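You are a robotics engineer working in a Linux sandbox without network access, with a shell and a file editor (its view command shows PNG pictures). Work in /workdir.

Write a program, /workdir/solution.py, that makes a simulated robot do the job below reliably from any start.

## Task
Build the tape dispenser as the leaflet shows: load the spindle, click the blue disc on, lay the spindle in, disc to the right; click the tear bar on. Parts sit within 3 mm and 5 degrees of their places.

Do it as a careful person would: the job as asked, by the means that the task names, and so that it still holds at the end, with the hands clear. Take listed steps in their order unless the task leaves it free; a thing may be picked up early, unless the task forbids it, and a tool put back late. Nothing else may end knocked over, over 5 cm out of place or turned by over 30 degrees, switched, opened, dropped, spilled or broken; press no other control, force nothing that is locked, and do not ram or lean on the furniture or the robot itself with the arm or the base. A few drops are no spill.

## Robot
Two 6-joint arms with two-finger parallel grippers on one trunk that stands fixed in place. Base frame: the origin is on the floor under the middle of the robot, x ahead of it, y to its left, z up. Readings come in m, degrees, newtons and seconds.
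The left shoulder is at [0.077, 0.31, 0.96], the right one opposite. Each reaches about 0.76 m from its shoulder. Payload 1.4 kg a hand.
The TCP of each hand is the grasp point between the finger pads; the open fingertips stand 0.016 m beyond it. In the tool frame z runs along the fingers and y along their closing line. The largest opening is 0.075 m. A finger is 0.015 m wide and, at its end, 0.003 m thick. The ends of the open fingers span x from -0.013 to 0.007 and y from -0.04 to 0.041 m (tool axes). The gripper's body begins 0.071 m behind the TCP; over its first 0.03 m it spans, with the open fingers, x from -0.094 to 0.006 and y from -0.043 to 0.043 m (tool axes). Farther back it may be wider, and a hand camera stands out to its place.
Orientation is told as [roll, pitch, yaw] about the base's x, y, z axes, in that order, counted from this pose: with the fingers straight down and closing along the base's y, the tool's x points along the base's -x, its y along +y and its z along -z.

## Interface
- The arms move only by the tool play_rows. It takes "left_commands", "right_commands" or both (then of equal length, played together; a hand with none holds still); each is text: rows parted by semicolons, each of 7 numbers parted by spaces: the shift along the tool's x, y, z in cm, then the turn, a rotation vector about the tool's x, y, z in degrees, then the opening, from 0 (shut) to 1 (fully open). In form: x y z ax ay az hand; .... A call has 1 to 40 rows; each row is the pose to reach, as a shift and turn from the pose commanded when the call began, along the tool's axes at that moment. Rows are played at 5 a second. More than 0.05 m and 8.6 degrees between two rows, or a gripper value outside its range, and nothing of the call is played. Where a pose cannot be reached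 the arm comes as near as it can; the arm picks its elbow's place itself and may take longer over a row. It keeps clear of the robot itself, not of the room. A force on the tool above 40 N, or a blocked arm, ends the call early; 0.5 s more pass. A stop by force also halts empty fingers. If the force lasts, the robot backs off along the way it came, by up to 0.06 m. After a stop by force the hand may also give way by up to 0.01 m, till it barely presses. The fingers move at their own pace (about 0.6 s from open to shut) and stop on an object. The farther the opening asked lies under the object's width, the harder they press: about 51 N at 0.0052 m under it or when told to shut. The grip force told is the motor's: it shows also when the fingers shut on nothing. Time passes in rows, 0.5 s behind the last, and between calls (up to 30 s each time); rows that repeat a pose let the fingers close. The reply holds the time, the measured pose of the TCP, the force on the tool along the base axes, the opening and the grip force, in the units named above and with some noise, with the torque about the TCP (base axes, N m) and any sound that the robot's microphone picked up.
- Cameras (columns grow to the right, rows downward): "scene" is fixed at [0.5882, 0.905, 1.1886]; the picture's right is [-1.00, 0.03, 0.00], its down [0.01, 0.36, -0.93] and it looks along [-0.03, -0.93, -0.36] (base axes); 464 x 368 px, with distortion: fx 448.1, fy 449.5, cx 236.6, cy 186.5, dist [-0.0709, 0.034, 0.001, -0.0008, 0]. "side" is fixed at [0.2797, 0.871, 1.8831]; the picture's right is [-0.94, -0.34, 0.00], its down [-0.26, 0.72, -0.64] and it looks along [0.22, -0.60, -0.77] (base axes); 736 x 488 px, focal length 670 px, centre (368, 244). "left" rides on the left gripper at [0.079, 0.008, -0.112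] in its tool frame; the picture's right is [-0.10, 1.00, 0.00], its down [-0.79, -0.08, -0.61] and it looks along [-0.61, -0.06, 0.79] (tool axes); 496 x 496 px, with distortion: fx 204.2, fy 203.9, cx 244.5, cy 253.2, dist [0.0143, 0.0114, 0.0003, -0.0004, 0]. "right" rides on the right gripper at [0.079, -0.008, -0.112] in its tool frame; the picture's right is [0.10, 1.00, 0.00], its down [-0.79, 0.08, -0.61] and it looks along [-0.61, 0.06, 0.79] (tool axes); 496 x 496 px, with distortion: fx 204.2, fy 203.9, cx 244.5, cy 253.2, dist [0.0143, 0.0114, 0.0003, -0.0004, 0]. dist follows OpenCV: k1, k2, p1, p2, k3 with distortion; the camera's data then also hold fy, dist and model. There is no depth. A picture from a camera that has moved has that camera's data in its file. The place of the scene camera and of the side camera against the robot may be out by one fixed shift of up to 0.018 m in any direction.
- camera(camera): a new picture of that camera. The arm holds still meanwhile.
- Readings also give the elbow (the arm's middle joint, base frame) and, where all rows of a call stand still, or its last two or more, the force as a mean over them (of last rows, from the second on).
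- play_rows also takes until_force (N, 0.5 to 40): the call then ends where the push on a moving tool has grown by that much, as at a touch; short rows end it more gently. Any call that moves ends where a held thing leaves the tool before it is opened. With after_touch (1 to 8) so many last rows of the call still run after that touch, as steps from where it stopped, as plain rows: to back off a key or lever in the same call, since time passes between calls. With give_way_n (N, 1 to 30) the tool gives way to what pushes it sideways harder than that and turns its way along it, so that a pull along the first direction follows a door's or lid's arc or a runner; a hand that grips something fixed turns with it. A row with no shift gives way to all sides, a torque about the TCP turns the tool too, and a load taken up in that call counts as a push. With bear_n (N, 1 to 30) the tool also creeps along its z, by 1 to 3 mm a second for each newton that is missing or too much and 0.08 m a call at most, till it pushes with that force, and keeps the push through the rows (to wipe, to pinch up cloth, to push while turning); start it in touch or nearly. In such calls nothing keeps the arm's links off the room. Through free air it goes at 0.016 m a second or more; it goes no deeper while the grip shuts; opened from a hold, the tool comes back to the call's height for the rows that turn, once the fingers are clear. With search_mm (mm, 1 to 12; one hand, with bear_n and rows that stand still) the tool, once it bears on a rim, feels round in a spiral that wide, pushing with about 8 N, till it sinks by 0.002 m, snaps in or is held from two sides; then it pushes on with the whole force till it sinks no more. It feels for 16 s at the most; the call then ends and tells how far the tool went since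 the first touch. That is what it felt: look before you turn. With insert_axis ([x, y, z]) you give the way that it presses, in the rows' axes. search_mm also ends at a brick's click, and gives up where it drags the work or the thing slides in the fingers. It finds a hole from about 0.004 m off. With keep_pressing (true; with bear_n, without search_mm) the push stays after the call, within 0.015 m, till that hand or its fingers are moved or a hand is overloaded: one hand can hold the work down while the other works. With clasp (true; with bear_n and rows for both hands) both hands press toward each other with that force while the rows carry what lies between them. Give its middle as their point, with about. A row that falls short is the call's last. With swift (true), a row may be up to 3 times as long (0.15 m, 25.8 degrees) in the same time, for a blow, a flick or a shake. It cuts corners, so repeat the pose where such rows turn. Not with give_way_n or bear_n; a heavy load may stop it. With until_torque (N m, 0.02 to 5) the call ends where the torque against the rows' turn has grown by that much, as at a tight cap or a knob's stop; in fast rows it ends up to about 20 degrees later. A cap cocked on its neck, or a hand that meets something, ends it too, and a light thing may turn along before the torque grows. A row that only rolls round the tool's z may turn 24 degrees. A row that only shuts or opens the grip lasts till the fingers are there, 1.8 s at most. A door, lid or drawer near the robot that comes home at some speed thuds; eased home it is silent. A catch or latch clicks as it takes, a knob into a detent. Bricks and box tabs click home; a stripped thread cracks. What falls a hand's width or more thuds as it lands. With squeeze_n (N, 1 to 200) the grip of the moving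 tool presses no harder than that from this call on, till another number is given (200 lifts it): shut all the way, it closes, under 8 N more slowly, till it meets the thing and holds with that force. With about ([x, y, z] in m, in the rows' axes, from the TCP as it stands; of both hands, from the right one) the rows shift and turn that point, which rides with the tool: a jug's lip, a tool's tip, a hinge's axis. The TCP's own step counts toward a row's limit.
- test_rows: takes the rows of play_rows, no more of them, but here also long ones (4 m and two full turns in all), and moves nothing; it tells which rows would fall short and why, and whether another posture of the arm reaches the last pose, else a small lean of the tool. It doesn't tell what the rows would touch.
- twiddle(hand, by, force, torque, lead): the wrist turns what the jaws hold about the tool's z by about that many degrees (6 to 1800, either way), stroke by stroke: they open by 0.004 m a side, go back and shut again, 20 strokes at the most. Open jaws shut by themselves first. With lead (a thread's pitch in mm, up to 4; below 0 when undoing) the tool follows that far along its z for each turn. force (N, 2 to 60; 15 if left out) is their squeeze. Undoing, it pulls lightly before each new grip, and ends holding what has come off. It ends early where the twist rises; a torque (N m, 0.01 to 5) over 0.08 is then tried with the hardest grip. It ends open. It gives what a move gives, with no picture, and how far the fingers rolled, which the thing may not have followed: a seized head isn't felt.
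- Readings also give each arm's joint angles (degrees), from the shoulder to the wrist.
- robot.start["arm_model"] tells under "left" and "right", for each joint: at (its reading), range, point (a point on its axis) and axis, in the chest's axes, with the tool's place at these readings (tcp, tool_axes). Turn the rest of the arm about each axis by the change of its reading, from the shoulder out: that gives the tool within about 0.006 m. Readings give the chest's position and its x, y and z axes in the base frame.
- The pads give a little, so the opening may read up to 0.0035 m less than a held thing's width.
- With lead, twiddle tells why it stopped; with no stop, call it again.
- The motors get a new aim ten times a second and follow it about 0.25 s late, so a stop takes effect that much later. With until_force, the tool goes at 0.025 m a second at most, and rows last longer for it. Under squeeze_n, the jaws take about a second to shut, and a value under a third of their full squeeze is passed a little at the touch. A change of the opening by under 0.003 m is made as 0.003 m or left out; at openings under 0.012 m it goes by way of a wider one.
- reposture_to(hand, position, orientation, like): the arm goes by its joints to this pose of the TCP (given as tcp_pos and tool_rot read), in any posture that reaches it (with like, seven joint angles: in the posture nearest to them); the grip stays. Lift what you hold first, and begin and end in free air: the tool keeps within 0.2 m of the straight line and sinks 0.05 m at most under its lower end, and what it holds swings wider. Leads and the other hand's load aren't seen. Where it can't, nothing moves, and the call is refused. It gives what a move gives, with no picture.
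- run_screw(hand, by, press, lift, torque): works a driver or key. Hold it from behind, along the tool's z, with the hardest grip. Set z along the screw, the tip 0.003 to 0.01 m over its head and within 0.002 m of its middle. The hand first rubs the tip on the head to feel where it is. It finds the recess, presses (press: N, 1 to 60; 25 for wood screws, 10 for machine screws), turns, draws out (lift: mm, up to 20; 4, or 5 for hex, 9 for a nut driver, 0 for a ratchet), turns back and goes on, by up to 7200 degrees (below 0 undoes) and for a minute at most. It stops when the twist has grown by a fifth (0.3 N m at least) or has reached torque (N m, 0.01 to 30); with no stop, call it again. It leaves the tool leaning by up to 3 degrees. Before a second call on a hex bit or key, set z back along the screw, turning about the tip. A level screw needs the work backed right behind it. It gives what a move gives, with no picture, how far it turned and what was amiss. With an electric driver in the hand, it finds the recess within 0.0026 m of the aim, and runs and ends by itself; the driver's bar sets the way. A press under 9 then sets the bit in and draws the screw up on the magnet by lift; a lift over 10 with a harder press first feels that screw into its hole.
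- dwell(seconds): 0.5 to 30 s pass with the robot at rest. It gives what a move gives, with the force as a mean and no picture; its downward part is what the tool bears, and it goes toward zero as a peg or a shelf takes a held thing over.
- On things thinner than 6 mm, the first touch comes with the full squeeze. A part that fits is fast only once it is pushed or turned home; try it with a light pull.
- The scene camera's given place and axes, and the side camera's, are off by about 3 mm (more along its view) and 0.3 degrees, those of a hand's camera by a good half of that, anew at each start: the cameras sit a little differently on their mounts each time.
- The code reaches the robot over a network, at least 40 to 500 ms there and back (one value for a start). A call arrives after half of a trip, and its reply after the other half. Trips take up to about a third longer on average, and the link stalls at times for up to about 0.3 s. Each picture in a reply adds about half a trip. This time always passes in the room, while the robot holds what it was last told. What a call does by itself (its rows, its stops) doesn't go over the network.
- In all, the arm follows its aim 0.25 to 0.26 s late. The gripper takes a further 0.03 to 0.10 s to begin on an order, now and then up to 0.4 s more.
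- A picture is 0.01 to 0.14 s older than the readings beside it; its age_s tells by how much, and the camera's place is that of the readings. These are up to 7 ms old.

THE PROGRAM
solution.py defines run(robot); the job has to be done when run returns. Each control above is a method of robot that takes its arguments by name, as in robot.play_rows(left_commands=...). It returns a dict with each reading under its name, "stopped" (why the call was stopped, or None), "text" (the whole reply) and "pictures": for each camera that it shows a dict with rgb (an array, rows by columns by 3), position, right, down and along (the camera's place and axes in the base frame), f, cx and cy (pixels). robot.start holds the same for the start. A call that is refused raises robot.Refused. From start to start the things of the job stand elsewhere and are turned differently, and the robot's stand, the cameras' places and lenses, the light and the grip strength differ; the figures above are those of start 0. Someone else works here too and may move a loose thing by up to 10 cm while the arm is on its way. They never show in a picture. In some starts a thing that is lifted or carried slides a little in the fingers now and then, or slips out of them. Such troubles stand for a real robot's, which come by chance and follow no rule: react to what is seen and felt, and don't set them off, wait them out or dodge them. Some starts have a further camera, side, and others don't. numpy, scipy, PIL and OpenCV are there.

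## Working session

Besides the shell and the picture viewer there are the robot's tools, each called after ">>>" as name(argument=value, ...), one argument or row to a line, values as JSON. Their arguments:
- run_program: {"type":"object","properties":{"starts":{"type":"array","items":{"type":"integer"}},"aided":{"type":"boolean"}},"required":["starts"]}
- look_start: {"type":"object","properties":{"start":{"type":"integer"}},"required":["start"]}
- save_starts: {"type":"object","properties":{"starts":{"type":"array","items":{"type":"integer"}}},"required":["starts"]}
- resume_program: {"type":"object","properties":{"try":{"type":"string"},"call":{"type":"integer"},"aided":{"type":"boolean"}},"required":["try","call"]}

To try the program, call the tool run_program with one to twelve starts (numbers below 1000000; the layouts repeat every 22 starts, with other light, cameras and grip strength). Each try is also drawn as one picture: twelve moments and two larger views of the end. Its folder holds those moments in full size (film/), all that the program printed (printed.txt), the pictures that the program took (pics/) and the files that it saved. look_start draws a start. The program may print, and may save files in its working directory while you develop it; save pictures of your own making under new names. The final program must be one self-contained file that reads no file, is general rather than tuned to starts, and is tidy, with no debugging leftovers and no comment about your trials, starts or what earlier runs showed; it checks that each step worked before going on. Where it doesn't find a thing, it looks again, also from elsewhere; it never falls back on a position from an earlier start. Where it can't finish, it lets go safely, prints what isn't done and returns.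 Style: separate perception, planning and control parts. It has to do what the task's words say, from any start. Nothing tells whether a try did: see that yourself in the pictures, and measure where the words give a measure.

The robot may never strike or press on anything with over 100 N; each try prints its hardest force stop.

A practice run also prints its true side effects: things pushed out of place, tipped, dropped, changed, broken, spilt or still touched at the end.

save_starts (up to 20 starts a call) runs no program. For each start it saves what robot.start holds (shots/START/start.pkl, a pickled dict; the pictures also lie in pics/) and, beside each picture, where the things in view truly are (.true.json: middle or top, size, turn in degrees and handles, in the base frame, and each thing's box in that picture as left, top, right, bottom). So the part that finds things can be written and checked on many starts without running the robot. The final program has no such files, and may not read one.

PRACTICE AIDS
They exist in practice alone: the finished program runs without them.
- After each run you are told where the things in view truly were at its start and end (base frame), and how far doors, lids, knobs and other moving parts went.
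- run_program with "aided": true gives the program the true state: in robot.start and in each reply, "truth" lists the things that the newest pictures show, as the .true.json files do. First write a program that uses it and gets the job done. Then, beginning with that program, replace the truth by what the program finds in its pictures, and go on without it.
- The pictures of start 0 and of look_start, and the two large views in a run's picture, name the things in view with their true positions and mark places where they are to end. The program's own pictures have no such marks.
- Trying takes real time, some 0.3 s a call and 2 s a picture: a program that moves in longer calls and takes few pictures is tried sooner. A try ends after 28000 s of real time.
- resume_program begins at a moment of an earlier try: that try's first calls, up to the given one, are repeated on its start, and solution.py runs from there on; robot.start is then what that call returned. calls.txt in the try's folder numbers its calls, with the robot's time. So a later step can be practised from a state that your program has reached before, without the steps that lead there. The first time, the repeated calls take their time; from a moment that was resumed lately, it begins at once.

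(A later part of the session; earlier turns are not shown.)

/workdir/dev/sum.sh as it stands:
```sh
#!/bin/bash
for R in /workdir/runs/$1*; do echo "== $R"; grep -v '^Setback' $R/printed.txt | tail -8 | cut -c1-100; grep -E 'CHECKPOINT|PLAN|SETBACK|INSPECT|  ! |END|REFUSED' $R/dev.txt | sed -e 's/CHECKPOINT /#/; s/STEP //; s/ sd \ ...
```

```bash
cd /workdir; ls runs | tail -15; for s in 22 31 24 43 33; do echo == $s; dev/sum.sh 030_start$s 150 | tail -25; done
```

```text
027_start30
028_start0
029_start0
030_start22
030_start23
030_start24
030_start26
030_start27
030_start29
030_start31
030_start33
030_start34
030_start38
030_start42
030_start43
== 22
== /workdir/runs/030_start22
Not done: stand the spindle in its socket; put the yellow roll on the spindle; click the blue disc o

#22 socket #0 | spindle left 0.1 p10w12  | I spindle [-0.2 0.2 9.2] 0 | 
#51 left slot #0 | second plate right 1.2 p30w8  | I second plate [-0.1 0.7 0.6] 0 | 
#83 right slot #0 | first plate right 0.5 p20w8  | I first plate [0.1 0.1 0.7] 0 | 
#115 red roll #0 | red roll left 4.5 p10w10  | I red roll [-0.1 0.4 0.3] 1 sp 10 | 
#141 spacer #0 | spacer left 5.2 p0w8  | I spacer [-0.6 1.5 26.3] 16 sp 9 | 
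#168 yellow roll #0 | yellow roll left 5.3 p20w10  | SETBACK the spindle isn't where it was | 
#188 socket #1 | 
#200 yellow roll #1 | yellow roll left 2.3 p20w10  | SETBACK the spindle isn't where it was | 
#210 socket #2 | 
#224 yellow roll #2 | yellow roll left 2.5 p20w10  | SETBACK the spindle isn't where it was | 
#230 socket #3 | 
#241 yellow roll #3 | yellow roll left 3.3 p20w10  | SETBACK the spindle isn't where it was | 
#249 socket #4 | 
#262 yellow roll #4 | yellow roll left 3.5 p20w10  | SETBACK the spindle isn't where it was | 
#269 socket #5 | 
#280 yellow roll #5 | yellow roll left 3.9 p20w10  | SETBACK the spindle isn't where it was | 
#288 socket #6 | 
#302 yellow roll #6 | yellow roll left 4.1 p20w10  | SETBACK the spindle isn't where it was | I yellow roll [-0.2 -0.2 1.8] 0 | END | 

== 31
== /workdir/runs/030_start31
Not done: stand the spindle in its socket; put the yellow roll on the spindle; click the blue disc o

#22 socket #0 | spindle left 0.1 p10w12  | I spindle [-0. -0.4 9.1] 0 | 
#57 left slot #0 | second plate right 2.9 p35w8  | I second plate [-0.1 0.2 0.1] 1 | 
#93 right slot #0 | first plate right 1.2 p30w8  | I first plate [-0.1 0.2 0.7] 1 | 
#124 red roll #0 | red roll left 4.5 p10w10  | I red roll [0.3 -0.1 0.8] 0 sp 10 | 
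#151 spacer #0 | spacer left 3.8 p0w8  | I spacer [-0.1 1.3 27.5] 12 sp 9 | 
#179 yellow roll #0 | yellow roll left 5.7 p10w10  | SETBACK the spindle isn't where it was | 
#215 socket #1 | 
#226 yellow roll #1 | yellow roll left 2.5 p10w10  | SETBACK the spindle isn't where it was | 
#234 socket #2 | 
#245 yellow roll #2 | yellow roll left 2.8 p10w10  | SETBACK the spindle isn't where it was | 
#273 socket #3 | 
#280 yellow roll #3 | yellow roll left 3.3 p10w10  | SETBACK the spindle isn't where it was | 
#285 socket #4 | 
#292 yellow roll #4 | yellow roll left 3.6 p10w10  | SETBACK the spindle isn't where it was | 
#302 socket #5 | 
#313 yellow roll #5 | yellow roll left 4.1 p10w10  | SETBACK the spindle isn't where it was | 
#320 socket #6 | 
#329 yellow roll #6 | yellow roll left 4.6 p10w10  | SETBACK the spindle isn't where it was | I yellow roll [0.1 0. 0.6] 0 | END | 

== 24
== /workdir/runs/030_start24
Not done: stand a side plate in the left slot; stand a side plate in the right slot; put the red rol

#22 socket #0 | spindle left 0.1 p10w12  | I spindle [-1.1 -0.2 10.3] 0 | 
#57 left slot #0 | second plate right 1.4 p30w8  | SETBACK the second plate sticks on its way in | 
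#90 left slot #1 | second plate right 2.5 p30w8  | SETBACK the second plate sticks on its way in | 
#106 left slot #2 | second plate right 4.5 p30w8  | SETBACK the second plate sticks on its way in | 
#122 left slot #3 | second plate right 6.4 p30w8  | SETBACK the second plate sticks on its way in | 
#140 left slot #4 | second plate right 8.4 p30w8  | SETBACK the second plate sticks on its way in | 
#157 left slot #5 | second plate right 4.6 p30w8 via table [275. 15. 0.] | I second plate [0.4 0.1 2.4] 7 | 
#174 left slot #6 | second plate left 1.7 p5w8  | SETBACK the second plate isn't where it was | END | 

== 43
== /workdir/runs/030_start43
Not done: stand a side plate in the right slot; put the red roll on the spindle; put the spacer on t

#22 socket #0 | spindle left 0.1 p0w12  | I spindle [-0.3 0.2 9.2] 0 | 
#52 left slot #0 | second plate right 2.6 p35w8  | I second plate [0.1 0.5 0.9] 0 | 
#82 right slot #0 | first plate right 0.9 p20w8  | SETBACK the first plate sticks on its way in | 
#110 right slot #1 | first plate right 2.5 p20w8  | SETBACK the first plate sticks on its way in | 
#126 right slot #2 | first plate right 4.5 p20w8  | SETBACK the first plate sticks on its way in | 
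#142 right slot #3 | first plate right 6.4 p20w8  | SETBACK the first plate sticks on its way in | 
#158 right slot #4 | first plate right 8.3 p20w8  | SETBACK the first plate sticks on its way in | 
#177 right slot #5 | first plate right 5.7 p20w8 via table [275. -10. 0.] | I first plate [0.1 0.2 -1.2] 1 | 
#196 right slot #6 | first plate left 1.5 p30w8  | SETBACK the first plate sticks on its way in | SETBACK the first plate doesn't go in | I first plat

== 33
== /workdir/runs/030_start33
Not done: stand a side plate in the right slot; put the red roll on the spindle; put the spacer on t

#22 left slot #0 | second plate right 0.5 p20w8  | I second plate [0.1 -0.1 0.1] 1 | 
#51 right slot #0 | first plate None inf None  | SETBACK found no way to take the first plate | 
#57 right slot #1 | 
#60 right slot #2 | first plate None inf None  | SETBACK found no way to take the first plate | 
#66 right slot #3 | first plate None inf None  | SETBACK found no way to take the first plate | 
#71 right slot #4 | 
#73 right slot #5 | first plate right 9.4 p40w56  | SETBACK the first plate isn't where it was | 
#80 right slot #6 | END | 
```

```bash
cd /workdir; wc -l src/*.py; cat src/h_hands.py
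```

```text
   155 src/a_geometry.py
   270 src/b_models.py
   229 src/c_filter.py
   261 src/d_vision.py
   250 src/e_finder.py
   335 src/f_planning.py
   224 src/g_arm.py
   211 src/h_hands.py
   169 src/i_job.py
  2104 total


class Hands:
    """The skills of both arms: looking, picking up, carrying, letting go and pressing down."""

    # Places of the left hand, as x, y, z, pitch and inward yaw; the right hand's are mirrored.
    PARK = (0.24, 0.45, 1.05, -20, 25)
    LOOKOUTS = ((0.26, 0.22, 1.07, -25, 0), (0.40, 0.12, 1.02, -12, 10), (0.40, 0.36, 1.0, -20, 65), (0.25, 0.26, 1.0, 0, 0))

    def __init__(self, robot):
        self.robot, self.scene = robot, Scene(robot.start)
        self.planner = Planner(self.scene)
        self.arms = {side: Arm(robot, self.scene, side) for side in SIDES}
        self.missed, self.origins = set(), {}

    def held(self, arm):
        """What is in the fingers, then all that rides on it."""
        return sorted(self.scene.riders(arm.side), key=lambda name: len(self.scene.ancestors(name)))

    def hold(self, arm):
        """How the arm holds its load: as planned, unless the thing has slid far."""
        tool, grip = self.scene.relative(arm.side, self.held(arm)[0]), arm.hold.grip
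        if differ(grip.tool, tool, 6 * MM, 10):
            arm.hold = Hold(0, arm.side, grip._replace(tool=tool))
        return arm.hold._replace(cost=0)

    def look(self, arm, *wanted, options=()):
        reply, load = self.robot.camera(camera=arm.side), self.held(arm)[:1]
        arm.listen(reply)
        for name in load:
            self.scene.recall(name, arm.side)
        look = Look(self.scene, reply["pictures"][arm.side], arm.side).update(wanted, options)
        for name in load:
            self.scene.note_slip(name, arm.side)
        self.missed = (self.missed - look.seen) | (look.missed & set(wanted))
        return look

    def wobble(self, name):
        """Options for a look at work on the spindle, which rocks in its socket and drops when its key comes into line."""
        nodes = self.scene.nodes
        if "spindle" not in (name, nodes[name].parent) or nodes["spindle"].parent != "roll board":
            return []
        height = misfit(self.scene, "spindle", SEATS["socket"])[0][2]
        return [("spindle", shift(z=[0, -height] if height > 5 * MM else [0]) @ nodes["spindle"].local, spread(0.6, 0.7))]

    def confirm(self, arm, name):
        """Looks whether the thing is still about where the plan has it."""
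        scene, before = self.scene, self.scene.relative(name, "table")
        for link in ([name] + scene.ancestors(name))[-2:-1]:
            scene.unsettle(link, 0.7, 0.4)
        look = self.look(arm, *KINDS.keys() & {name}, options=self.wobble(name))
        if name in look.missed:
            raise Setback(f"the {name} isn't where it was")
        if differ(before, scene.relative(name, "table"), 0.015, 15):
            raise Setback(f"the {name} has moved")

    def travel(self, arm, goal, opening=None):
        """Takes the arm to these joint angles, round all that is in the way, and on the way sets the empty fingers."""
        arm.synchronise()
        keep = opening is None or self.held(arm)
        corners = self.planner.route(arm.side, arm.angles, goal, (arm.width, arm.width if keep else opening), self.held(arm))
        for k in range(1, len(corners)):
            if not keep and k >= len(corners) - 2:
                arm.opening = opening
            if not np.allclose(corners[k - 1], corners[k]):
                arm.glide(corners[k:k + 1])

    def station(self, arm, place):
        x, y, z, pitch, yaw = place
        goal = arm.kinematics.solve(tool_pose((x, SIGN[arm.side] * y, z), (0, pitch, -SIGN[arm.side] * yaw)))
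        if np.abs(goal - arm.angles).max() > 3 * DEG:
            self.travel(arm, goal, FULL_OPENING)

    def use(self, side):
        """Parks the other arm and gives this one."""
        self.station(self.arms[SIDES[side == "left"]], self.PARK)
        return self.arms[side]

    def survey(self, wanted, views=1):
        """Looks from one place after another, from that many at least, till all these things have been seen."""
        missing = set(wanted)
        for count, (place, side) in enumerate(product(self.LOOKOUTS, SIDES), 1):
            arm = self.use(side)
            self.station(arm, place)
            missing -= self.look(arm, *wanted).seen
            missing |= self.missed & set(wanted)
            if not missing and count >= views:
                return
        self.scene.found -= missing & self.missed
        raise Setback("can't see the " + ", ".join(sorted(missing)))

    def close_up(self, name):
        """Takes a near look at the thing, or at the place where it was last."""
        scene, point = self.scene, apply(self.scene.pose(name), KINDS[name].shape.middle)
        if view := self.planner.viewing(np.minimum(point, (FAR, FAR, TABLE_HEIGHT + 0.07))):
            arm = self.use(view[0])
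            self.travel(arm, scene.angles_for(arm.side, view[1]), FULL_OPENING)
            self.look(arm, name)

    def search(self, lost):
        """Looks for these things where they were last, then everywhere."""
        for name in sorted(lost & {*self.scene.known(), *self.origins}):
            self.close_up(name)
        if lost := lost & (KINDS.keys() - self.scene.known() | self.missed):
            self.survey(lost)

    def pick(self, name, hold):
        scene, grip, arm = self.scene, hold.grip, self.use(hold.side)
        self.travel(arm, scene.angles_for(arm.side, scene.pose(name) @ grip.tool @ shift(z=-STAND_OFF)), FULL_OPENING)
        self.confirm(arm, name)
        arm.opening, near = grip.opening, shift(z=-0.022)
        arm.settle(scene.pose(name) @ grip.tool @ near, tries=1, pace=0.25)
        self.confirm(arm, name)
        arm.settle(scene.pose(name) @ grip.tool @ near, (MM, 3 * MM), tries=1 + 2 * (grip.opening - grip.width < 0.01))
        arm.settle(scene.pose(name) @ grip.tool, tries=3, pace=0.25)
        arm.grip(0)
        if not -3.5 * MM < arm.width - grip.width < 2.5 * MM:
            raise Setback(f"the fingers didn't close on the {name}")
        self.origins[name] = Seat("table", scene.relative(name, "table"), 0.04, MM, 4 * MM)
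        scene.grasp(name, arm.side, grip.tool)
        arm.hold = hold
        self.look(arm)
        arm.move(arm.line(shift(z=LIFT) @ arm.pose), pace=0.3)
        self.look(arm)
        return arm

    def hover(self, arm, seat):
        """Brings the held thing over its seat."""
        name = self.held(arm)[0]
        cost, goal, end = self.planner.placing(name, self.hold(arm), seat)
        if cost == np.inf:
            raise Setback(f"the {name} can't be put there as it is held")
        fitting = Fitting(self, arm, name, seat, goal, end)
        self.travel(arm, self.scene.angles_for(arm.side, fitting.tool(seat.depth + HOVER)))
        fitting.look()
        return fitting

    def put_down_plan(self, arm):
        """The hold and the place for getting rid of the arm's load; if need be, it goes back where it came from."""
        name = self.held(arm)[0]
        hold, place = self.planner.stopover(name, [self.hold(arm)])
        return (hold, place) if place else (self.hold(arm), self.origins[name])

    def let_go(self, arm):
        arm.relax()
        arm.grip(min(arm.width + 0.012, FULL_OPENING))
        arm.move(arm.line(arm.pose @ shift(z=-STAND_OFF)), pace=0.3)

    def release(self, fitting):
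        offset, _, goal = misfit(self.scene, fitting.name, fitting.seat)
        self.scene.attach(fitting.name, fitting.seat.parent)
        self.let_go(fitting.arm)
        self.inspect(fitting.arm, fitting.name, fitting.seat, goal, offset[2])

    def inspect(self, arm, name, seat, goal, height):
        """Looks how far the thing has gone down from that height; a ring may also hang askew on the drum."""
        scene, deviation = self.scene, spread((0.7, 0.7, 3), (3, 3, 1))
        poses = shift(z=np.arange(0, max(height, 0) + 4 * MM, 6 * MM)) @ goal
        if name in RINGS and seat.parent == "spindle":
            askew = turn(turn(Z, [0, 90, 180, 270])[:, :3, 0], 14 if name == "spacer" else 5)
            poses = np.r_[poses, (poses[2::2, None] @ askew).reshape(-1, 4, 4)]
            for below in RINGS[:RINGS.index(name)]:
                scene.put(below, "spindle", SEATS[below].local, spread(0.5, 0.5))
        scene.put(name, seat.parent, goal, deviation)
        look = self.look(arm, name, options=self.wobble(seat.parent) + [(name, poses, deviation)])
        if name in look.missed or not entered(scene, name, seat):
            scene.attach(name, "table")
        elif scene.built_in(name) and seated(scene, name, seat):
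            scene.put(name, seat.parent, goal, spread(0.5, 0.5 if seat.parent == "spindle" else 1))

    def tap(self, name, seat, click):
        """Presses the highest side of a thing down into its seat with the shut fingertips."""
        scene, point = self.scene, np.multiply(TAP_POINTS[name], MM)
        offset, _, goal = misfit(scene, name, seat)
        points, homes = (apply(scene.pose(seat.parent) @ T @ KINDS[name].symmetry, point)
                         for T in (scene.relative(name, seat.parent), goal))
        top = points[points[:, 2].argmax()]
        home = homes[np.linalg.norm(homes - top + offset[2] * Z, axis=1).argmin()]
        hold, drop = self.planner.tapping(name, home), max(top[2] - home[2], 0)
        if hold.side is None or hold.cost == np.inf:
            raise Setback(f"no arm can get at the {name}")
        arm, tool = self.use(hold.side), scene.relative(name, seat.parent) @ hold.grip.tool

        def above(height):
            return shift(z=height) @ scene.pose(seat.parent) @ tool

        self.travel(arm, scene.angles_for(arm.side, above(drop + HOVER)), 0)
        self.confirm(arm, seat.parent)
        arm.settle(above(drop + 6 * MM), (MM, 2.5 * MM))
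        for height in np.linspace(drop, -MM, 2 + int(drop / Fitting.STEP)):
            if arm.force[2] < 18:
                arm.move(arm.line(above(height)), 0.15)
        if click:
            arm.press(above(-MM))
        arm.move(arm.line(above(drop + HOVER)), 0.3)
        self.inspect(arm, name, seat, goal, offset[2])

    def recover(self):
        """After a setback: sees what is still in the fingers and takes the hands out of the work."""
        for arm in self.arms.values():
            self.planner.troubles[arm.side].append(arm.angles)
            for name in self.held(arm)[:1]:
                arm.grip(0)
                if arm.width < 2 * MM:
                    self.scene.attach(name, "table")
                    self.scene.found.discard(name)
            if arm.pose[2, 3] < TABLE_HEIGHT + 0.19 and self.held(arm):
                arm.move([self.planner.raised(arm.side, arm.angles, arm.reading[2, 3] + LIFT)], pace=0.3)
            elif arm.pose[2, 3] < TABLE_HEIGHT + 0.19:
                arm.grip(min(max(arm.opening, arm.width + 0.012), FULL_OPENING))
                arm.move(arm.line(arm.pose @ shift(z=-STAND_OFF)), pace=0.3)
```

```bash
cd /workdir; cat src/g_arm.py src/i_job.py
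```

```text
# ======================================================================================
# Control
# ======================================================================================

class Setback(Exception):
    """A step didn't go as planned; the job takes stock and tries again."""


class Arm:
    """Moves one arm by its joints, allowing for their friction and their softness."""

    STIFFNESS = np.array([250, 320, 400, 15, 17, 15])  # N m per radian
    # How far each joint rests behind its command after turning backward, and forward. Refined while working.
    LAG = np.array([[-0.25, -0.35, 0.0, -0.5, -0.6, -0.6], [0.25, 0.1, 0.55, 0.55, 0.6, 0.8]]) * DEG
    ROW_SHIFT, ROW_TURN, ROWS_PER_CALL = 0.04, 6 * DEG, 26
    PUSHES, HARDEST = (10, 18, 25, 31, 37, 43, 49, 55), 35

    def __init__(self, robot, scene, side):
        self.robot, self.scene, self.side, self.kinematics = robot, scene, side, scene.kinematics[side]
        self.take(robot.start)
        self.command, self.command_known = self.angles, False
        self.opening, self.lag, self.preload, self.clicks = FULL_OPENING, self.LAG.copy(), np.zeros(6), 0
        self.hold = NO_HOLD

    @property
    def pose(self):
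        return self.scene.pose(self.side)

    def take(self, reply):
        self.reading = read_pose(reply, self.side)
        self.angles = self.scene.read_arm(self.side, self.reading)
        self.force = np.array(reply.get(self.side + "_mean force", reply[self.side + "_contact_force"]))
        self.width = self.scene.opening[self.side] = reply[self.side + "_opening"]
        self.scene.flex(self.side, max(self.force[2] - 1.5, 0))

    def listen(self, reply):
        self.clicks += any(sound in str(reply.get("heard")) for sound in ("snap", "click"))

    def synchronise(self):
        """Rows count from the commanded pose, which a stop leaves unknown. This sets it anew, in free air."""
        if not self.command_known:
            position, command = self.reading[:3, 3], self.kinematics.solve(self.reading)
            orientation = Rotation.from_matrix(self.reading[:3, :3] @ DOWN).as_euler("xyz", degrees=True)
            try:
                self.take(self.robot.reposture_to(hand=self.side, position=position.tolist(), orientation=orientation.tolist()))
            except self.robot.Refused:
                return
            self.command, self.command_known = command, True

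    def play(self, commands, **options):
        for first in range(0, len(commands), self.ROWS_PER_CALL):
            part = np.array(commands[first:first + self.ROWS_PER_CALL])
            twists = twist_of(inverse(self.kinematics.forward(self.command)) @ self.kinematics.forward(part))
            rows = np.c_[twists[:, :3] * 100, twists[:, 3:] / DEG, np.full(len(part), self.opening / FULL_OPENING)]
            text = ";".join(" ".join(f"{value:.4f}" for value in row) for row in rows)
            reply = self.robot.play_rows(**{self.side + "_commands": text}, **options)
            self.take(reply)
            self.command = part[-1]
            self.listen(reply)
            if reply["stopped"]:
                self.command, self.command_known, self.preload = self.angles, False, np.zeros(6)
                raise Setback(f"the {self.side} arm stopped: {reply['stopped']}")
        return reply

    def timed(self, corners, pace):
        """One set of joint angles per row along the corners, starting and ending gently."""
        fine = np.concatenate([np.linspace(a, b, 20, endpoint=False) for a, b in zip(corners, corners[1:])] + [corners[-1:]])
        poses = self.kinematics.forward(fine)
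        steps = twist_of(inverse(poses[:-1]) @ poses[1:])
        shifts, turns = np.linalg.norm(steps[:, :3], axis=1), np.linalg.norm(steps[:, 3:], axis=1)
        way = np.r_[0, np.cumsum(np.maximum(shifts / self.ROW_SHIFT, turns / self.ROW_TURN) + 1e-9)]
        time = np.linspace(0, 1, 3 + int(1.5 * way[-1] / pace))
        return np.stack([np.interp(way[-1] * time**2 * (3 - 2 * time), way, joint) for joint in fine.T], 1)

    def move(self, corners, pace=1.0, push=None):
        """Goes through these joint angles, and ends pushing with that force (base axes) if one is given."""
        path, preload = self.timed(np.array([self.angles, *corners]), pace), np.zeros(6)
        if push is not None:
            preload = push @ self.kinematics.jacobian(path[-1], self.kinematics.forward(path[-1])[:3, 3])[:3] / self.STIFFNESS
        rows = max(len(path), 2 + int(np.abs(preload - self.preload).max() / (1.5 * DEG)))
        path = np.stack([np.interp(np.linspace(0, len(path) - 1, rows), np.arange(len(path)), joint) for joint in path.T], 1)
        offset, commands = self.command - self.angles - self.preload, []
        for before, angles, extra in zip(path, path[1:], np.linspace(self.preload, preload, rows)[1:]):
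            offset = np.clip(offset + 8 * (angles - before), *self.lag)
            commands.append(angles + offset + extra)
        self.preload = preload
        lead_in = np.linspace(self.command, commands[0], 2 + int(np.abs(commands[0] - self.command).max() / (1.5 * DEG)))
        self.play([*lead_in[1:-1], *commands, *commands[-1:] * 2])
        return np.isclose(offset, self.lag)

    def glide(self, corners, pace=1.0):
        """A move through free air; where it ends tells more about the joints' lag."""
        in_use = self.move(corners, pace)
        if differ(*self.kinematics.forward(np.array([corners[-1], self.angles])), 0.03, 9):
            raise Setback(f"the {self.side} arm doesn't get there")
        error = np.clip(corners[-1] - self.angles, -DEG, DEG)
        self.lag = np.clip(self.lag + (0.25 + 0.35 * in_use) * error * in_use.any(0), -3 * DEG, 3 * DEG)
        self.lag.sort(0)

    def line(self, tool):
        """Joint angles along the straight way to a pose."""
        start = self.scene.hand_at(self.side, self.angles)
        angles = self.scene.angles_for(self.side, start @ pose_of(np.linspace(0, twist_of(inverse(start) @ tool), 5)[1:]))
        if self.kinematics.margin(angles).min() < min(-5, self.kinematics.margin(self.angles)):
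            raise Setback(f"out of the {self.side} arm's reach")
        return angles

    def miss(self, tool):
        """How far the hand is from a pose, in base axes: its shift and its turn."""
        return (twist_of(inverse(self.pose) @ tool).reshape(2, 3) @ self.pose[:3, :3].T).ravel()

    def settle(self, tool, within=(1.5 * MM, 2.5 * MM), tries=4, pace=0.4):
        """Goes straight to a pose and corrects till it is met, sideways and in height."""
        for _ in range(tries):
            self.glide(self.line(tool), pace)
            miss = self.miss(tool)
            if np.linalg.norm(miss[:2]) < within[0] and abs(miss[2]) < within[1] and np.linalg.norm(miss[3:]) < DEG:
                break

    def relax(self):
        self.move([self.angles], push=np.zeros(3))

    def press(self, tool):
        """Pushes down at this pose, harder and harder till something clicks, and steers against drifting off."""
        clicks, aim = self.clicks, tool
        for force in self.PUSHES:
            if self.clicks == clicks and self.force[2] < self.HARDEST:
                self.move(self.line(aim)[-1:], 0.1, push=-force * Z)
                aim = shift(*np.clip(0.7 * self.miss(tool)[:2], -3 * MM, 3 * MM)) @ aim

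    def grip(self, opening):
        self.opening = opening
        self.play([self.command] * 5)


class Fitting:
    """Works a held thing into its seat by sight and touch. Offsets count from its place, along the parent's axes."""

    STEP, CLOSE, TOUCH, TRIES = 6 * MM, 1.5 * MM, 3.5, 10

    def __init__(self, hands, arm, name, seat, goal, end):
        self.hands, self.arm, self.scene = hands, arm, arm.scene
        self.name, self.seat, self.goal, self.end = name, seat, goal, end
        # The point of the thing that leads, how far it is kept aside, and how the thing leans about it.
        self.point, self.aside, self.lean = apply(goal, seat.middle), np.zeros(3), pose()
        self.tight = np.array([X, Y])

    def tool(self, height):
        local = pose(p=self.point + self.aside + height * Z) @ self.lean @ pose(p=-self.point) @ self.goal
        return self.scene.pose(self.seat.parent) @ local @ self.scene.relative(self.arm.side, self.name)

    def offset(self):
        return apply(self.scene.relative(self.name, self.seat.parent) @ inverse(self.goal), self.point) - self.point

    def height(self):
        return self.offset()[2]

    def look(self):
        self.hands.confirm(self.arm, self.seat.parent)

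    def go(self, height, pace=0.1):
        self.arm.move(self.arm.line(self.tool(height)), pace)

    def aim(self, height):
        """Holds the thing at that height and corrects till it is seen to be in line."""
        for _ in range(3):
            self.arm.settle(self.tool(height), (self.seat.within, 2.5 * MM), tries=2)
            self.look()
            if np.linalg.norm(self.tight @ (self.offset() - self.aside)) < max(self.seat.within, MM):
                break

    def descend(self, bottom):
        """Lowers the thing step by step till it is there or held up."""
        while (before := self.height()) > bottom + self.CLOSE:
            self.go(max(bottom - self.CLOSE, before - self.STEP))
            if self.arm.force[2] > self.TOUCH or not bottom + self.CLOSE < self.height() < before - self.CLOSE:
                self.look()
                if self.height() > max(before - self.CLOSE, bottom + self.CLOSE):
                    return False
        return True

    def sink(self, bottom):
        """Each time the thing is held up, lifts it off and tries again a little farther from the first aim."""
        aside, height = self.aside, self.seat.depth
        for k in range(self.TRIES):
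            bias = np.array([np.cos(2.4 * k), np.sin(2.4 * k), 0]) * np.sqrt(max(k - 1, 0)) * self.seat.within
            self.aside = aside + bias @ self.tight.T @ self.tight
            self.aim(height + 3.5 * MM)
            if self.descend(bottom):
                return
            height = self.height()
            self.go(height + 3 * MM)
        raise Setback(f"the {self.name} doesn't go in")

    def dip(self, entry):
        """Leans the thing so that one end leads."""
        self.point, self.aside, self.tight = self.point + self.end, -entry.inset * unit(self.end), np.cross(Z, unit(self.end))[None]
        self.lean = turn(self.tight[0], entry.lean)

    def straighten(self, entry, bottom):
        """With the leading end in, slides it against the seat's end and rights the thing there."""
        height, lean, outward = self.height(), twist_of(self.lean), np.cross(self.tight[0], Z)
        self.aside = 0.8 * entry.inset * outward + self.offset() @ self.tight.T @ self.tight
        for share in (0, 0.5, 1):
            self.lean = pose_of((1 - share) * lean)
            self.go(height - np.clip(height - bottom, 0, (1 + 5 * share) * MM), pace=0.15)
        self.point, self.aside, self.tight = apply(self.goal, self.seat.middle), np.zeros(3), np.array([X, Y])
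        self.look()

    def insert(self):
        """Takes the thing as far down as the fingers can go, which depends on how deep it sits in them."""
        seat, tools = self.seat, self.goal @ np.array([self.arm.hold.grip.tool, self.scene.relative(self.arm.side, self.name)])
        bottom = seat.short + (seat.parent == "spindle") * (tools[0, 2, 3] - tools[1, 2, 3])
        enough = max(seat.enough, bottom)
        if seat.entry:
            self.dip(seat.entry)
            self.sink(seat.depth - seat.entry.bite)
            self.straighten(seat.entry, bottom)
        else:
            self.sink(enough)
        if not self.descend(bottom) and self.height() > enough + self.CLOSE:
            raise Setback(f"the {self.name} sticks on its way in")


# Each step by its seat: what it is, and the parts that may go there.
STEPS = {
    "socket": ("stand the spindle in its socket", ("spindle",)),
    "left slot": ("stand a side plate in the left slot", PLATES),
    "right slot": ("stand a side plate in the right slot", PLATES),
    "red roll": ("put the red roll on the spindle", ("red roll",)),
    "spacer": ("put the spacer on the spindle", ("spacer",)),
    "yellow roll": ("put the yellow roll on the spindle", ("yellow roll",)),
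    "boss": ("click the blue disc on", ("disc",)),
    "notches": ("lay the spindle in, disc to the right", ("spindle",)),
    "ridge": ("click the tear bar on", ("tear bar",)),
}
CLICKING = ("boss", "ridge")


class Job:
    """Always works at the first step that the scene shows to be undone."""

    ATTEMPTS, TAPS = 12, 3

    def __init__(self, robot):
        self.robot, self.hands = robot, Hands(robot)
        self.scene, self.planner = self.hands.scene, self.hands.planner
        self.clicked, self.attempts, self.taps = set(), Counter(), Counter()

    def occupant(self, step):
        """The part that has entered the step's seat, if any."""
        scene, seat = self.scene, SEATS[step]
        for name in STEPS[step][1]:
            if name in scene.found - self.hands.missed and scene.nodes[name].parent not in SIDES and entered(scene, name, seat):
                if scene.nodes[name].parent != seat.parent:
                    scene.attach(name, seat.parent)
                return name
        return None

    def done(self, step):
        seat = SEATS[step]
        if step in CLICKING:
            return step in self.clicked
        if "boss" in self.clicked and seat.parent in ("spindle", "roll board"):
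            return True
        if (name := self.occupant(step)) is None:
            return False
        left_to_next = abs(misfit(self.scene, name, seat)[0][2]) < seat.loose or name in RINGS and self.taps[name] == self.TAPS
        return left_to_next or seated(self.scene, name, seat)

    def undone(self):
        return [step for step in STEPS if not self.done(step)]

    def bar_goes_first(self):
        """Whether the tear bar has to be set on its ridge now, since the laid-in spindle would wall that in."""
        waiting = self.scene.nodes["spindle"].parent in ("table", "roll board") and not self.occupant("ridge")
        return waiting and self.planner.walled_in("tear bar", SEATS["ridge"], "spindle", SEATS["notches"])

    def advance(self, step):
        """Does the next thing that the step needs."""
        if step == "notches" and self.bar_goes_first():
            self.work("ridge", click=False)
        else:
            self.work(step, step in CLICKING)

    def work(self, step, click):
        hands, seat = self.hands, SEATS[step]
        lost = {seat.parent, *STEPS[step][1]} & (KINDS.keys() - self.scene.known() | hands.missed)
        name = self.occupant(step)
        if lost:
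            hands.search(lost)
        elif name in TAP_POINTS and self.taps[name] < self.TAPS:
            self.taps[name] += 1
            with self.listening(step, name):
                hands.tap(name, seat, click)
        elif STEPS[step][1] is PLATES and self.occupant("notches"):
            raise Setback("the spindle lies on the plates")
        else:
            self.bring(step, click)

    @contextmanager
    def listening(self, step, name):
        """Notes whether the thing clicks into the step's seat meanwhile; if so, it is known to be home."""
        before = sum(arm.clicks for arm in self.hands.arms.values())
        try:
            yield
        finally:
            if step in CLICKING and sum(arm.clicks for arm in self.hands.arms.values()) > before:
                self.clicked.add(step)
                self.scene.put(name, SEATS[step].parent, misfit(self.scene, name, SEATS[step])[2], spread(0.3, 0.3))

    def plan(self, step):
        """Which part to take, how, and where to: into the step's seat or to a stopover."""
        hands, names, plans = self.hands, set(STEPS[step][1]), []
        spare = [SEATS["right slot"]] if step == "left slot" and not self.occupant("right slot") else []
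        if step == "right slot":
            names.discard(self.occupant("left slot"))
        loads = {hands.held(arm)[0]: arm for arm in hands.arms.values() if hands.held(arm)}
        for name in sorted(names & {self.occupant(step)} or names & set(loads) or names):
            family = GRIPS["reel" if step == "notches" else name]
            holds = [hands.hold(loads[name])] if name in loads else self.planner.pickings(name, family)
            plans.append((name, *self.planner.transfer(name, family, SEATS[step], holds, spare)))
        name, hold, place = min(plans, key=lambda plan: plan[1].cost)
        for other in loads:
            if other != name or hold is NO_HOLD:
                return other, *hands.put_down_plan(loads[other])
        return name, hold, place

    def bring(self, step, click):
        hands, (name, hold, place) = self.hands, self.plan(step)
        self.taps[name] = 0
        if hold is NO_HOLD:
            self.scene.unsettle(name, 2, 4)
            hands.close_up(name)
            raise Setback(f"found no way to take the {name}")
        arm = hands.arms[hold.side] if hands.held(hands.arms[hold.side]) else hands.pick(name, hold)
        fitting, click = hands.hover(hands.use(arm.side), place), click and place is SEATS[step]
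        try:
            with self.listening(step, name):
                clicks = arm.clicks
                fitting.insert()
                if click and arm.clicks == clicks:
                    arm.press(fitting.tool(-MM))
        except Setback:
            if step not in self.clicked:
                raise
        if step in self.clicked:
            hands.let_go(arm)
        elif click:
            raise Setback(f"the {name} doesn't click")
        else:
            hands.release(fitting)

    def attempt(self, action, *arguments):
        """Runs an action; if it meets a setback, says so and frees the hands."""
        try:
            action(*arguments)
        except (Setback, self.robot.Refused) as setback:
            print("Setback:", setback)
            with suppress(Setback, self.robot.Refused):
                self.hands.recover()

    def build(self):
        while (undone := self.undone()) and self.attempts[undone[0]] < self.ATTEMPTS:
            self.attempts[undone[0]] += 1
            self.attempt(self.advance, undone[0])

    def clear(self, arm):
        """Puts down what the arm still holds and parks it."""
        hands = self.hands
        if hands.held(arm):
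            fitting = hands.hover(hands.use(arm.side), hands.put_down_plan(arm)[1])
            fitting.insert()
            hands.release(fitting)
        hands.station(arm, hands.PARK)

    def run(self):
        self.attempt(self.hands.survey, KINDS, 6)
        self.attempt(self.hands.close_up, "tear bar")
        self.build()
        if not self.undone():
            self.attempt(self.hands.survey, ("base", "spindle", "tear bar", *PLATES), 2)
            self.build()
        for arm in 2 * list(self.hands.arms.values()):
            self.attempt(self.clear, arm)
        undone = [STEPS[step][0] for step in self.undone()]
        print("Not done: " + "; ".join(undone) if undone else "The tape dispenser is built.")


def run(robot):
    Job(robot).run()
```

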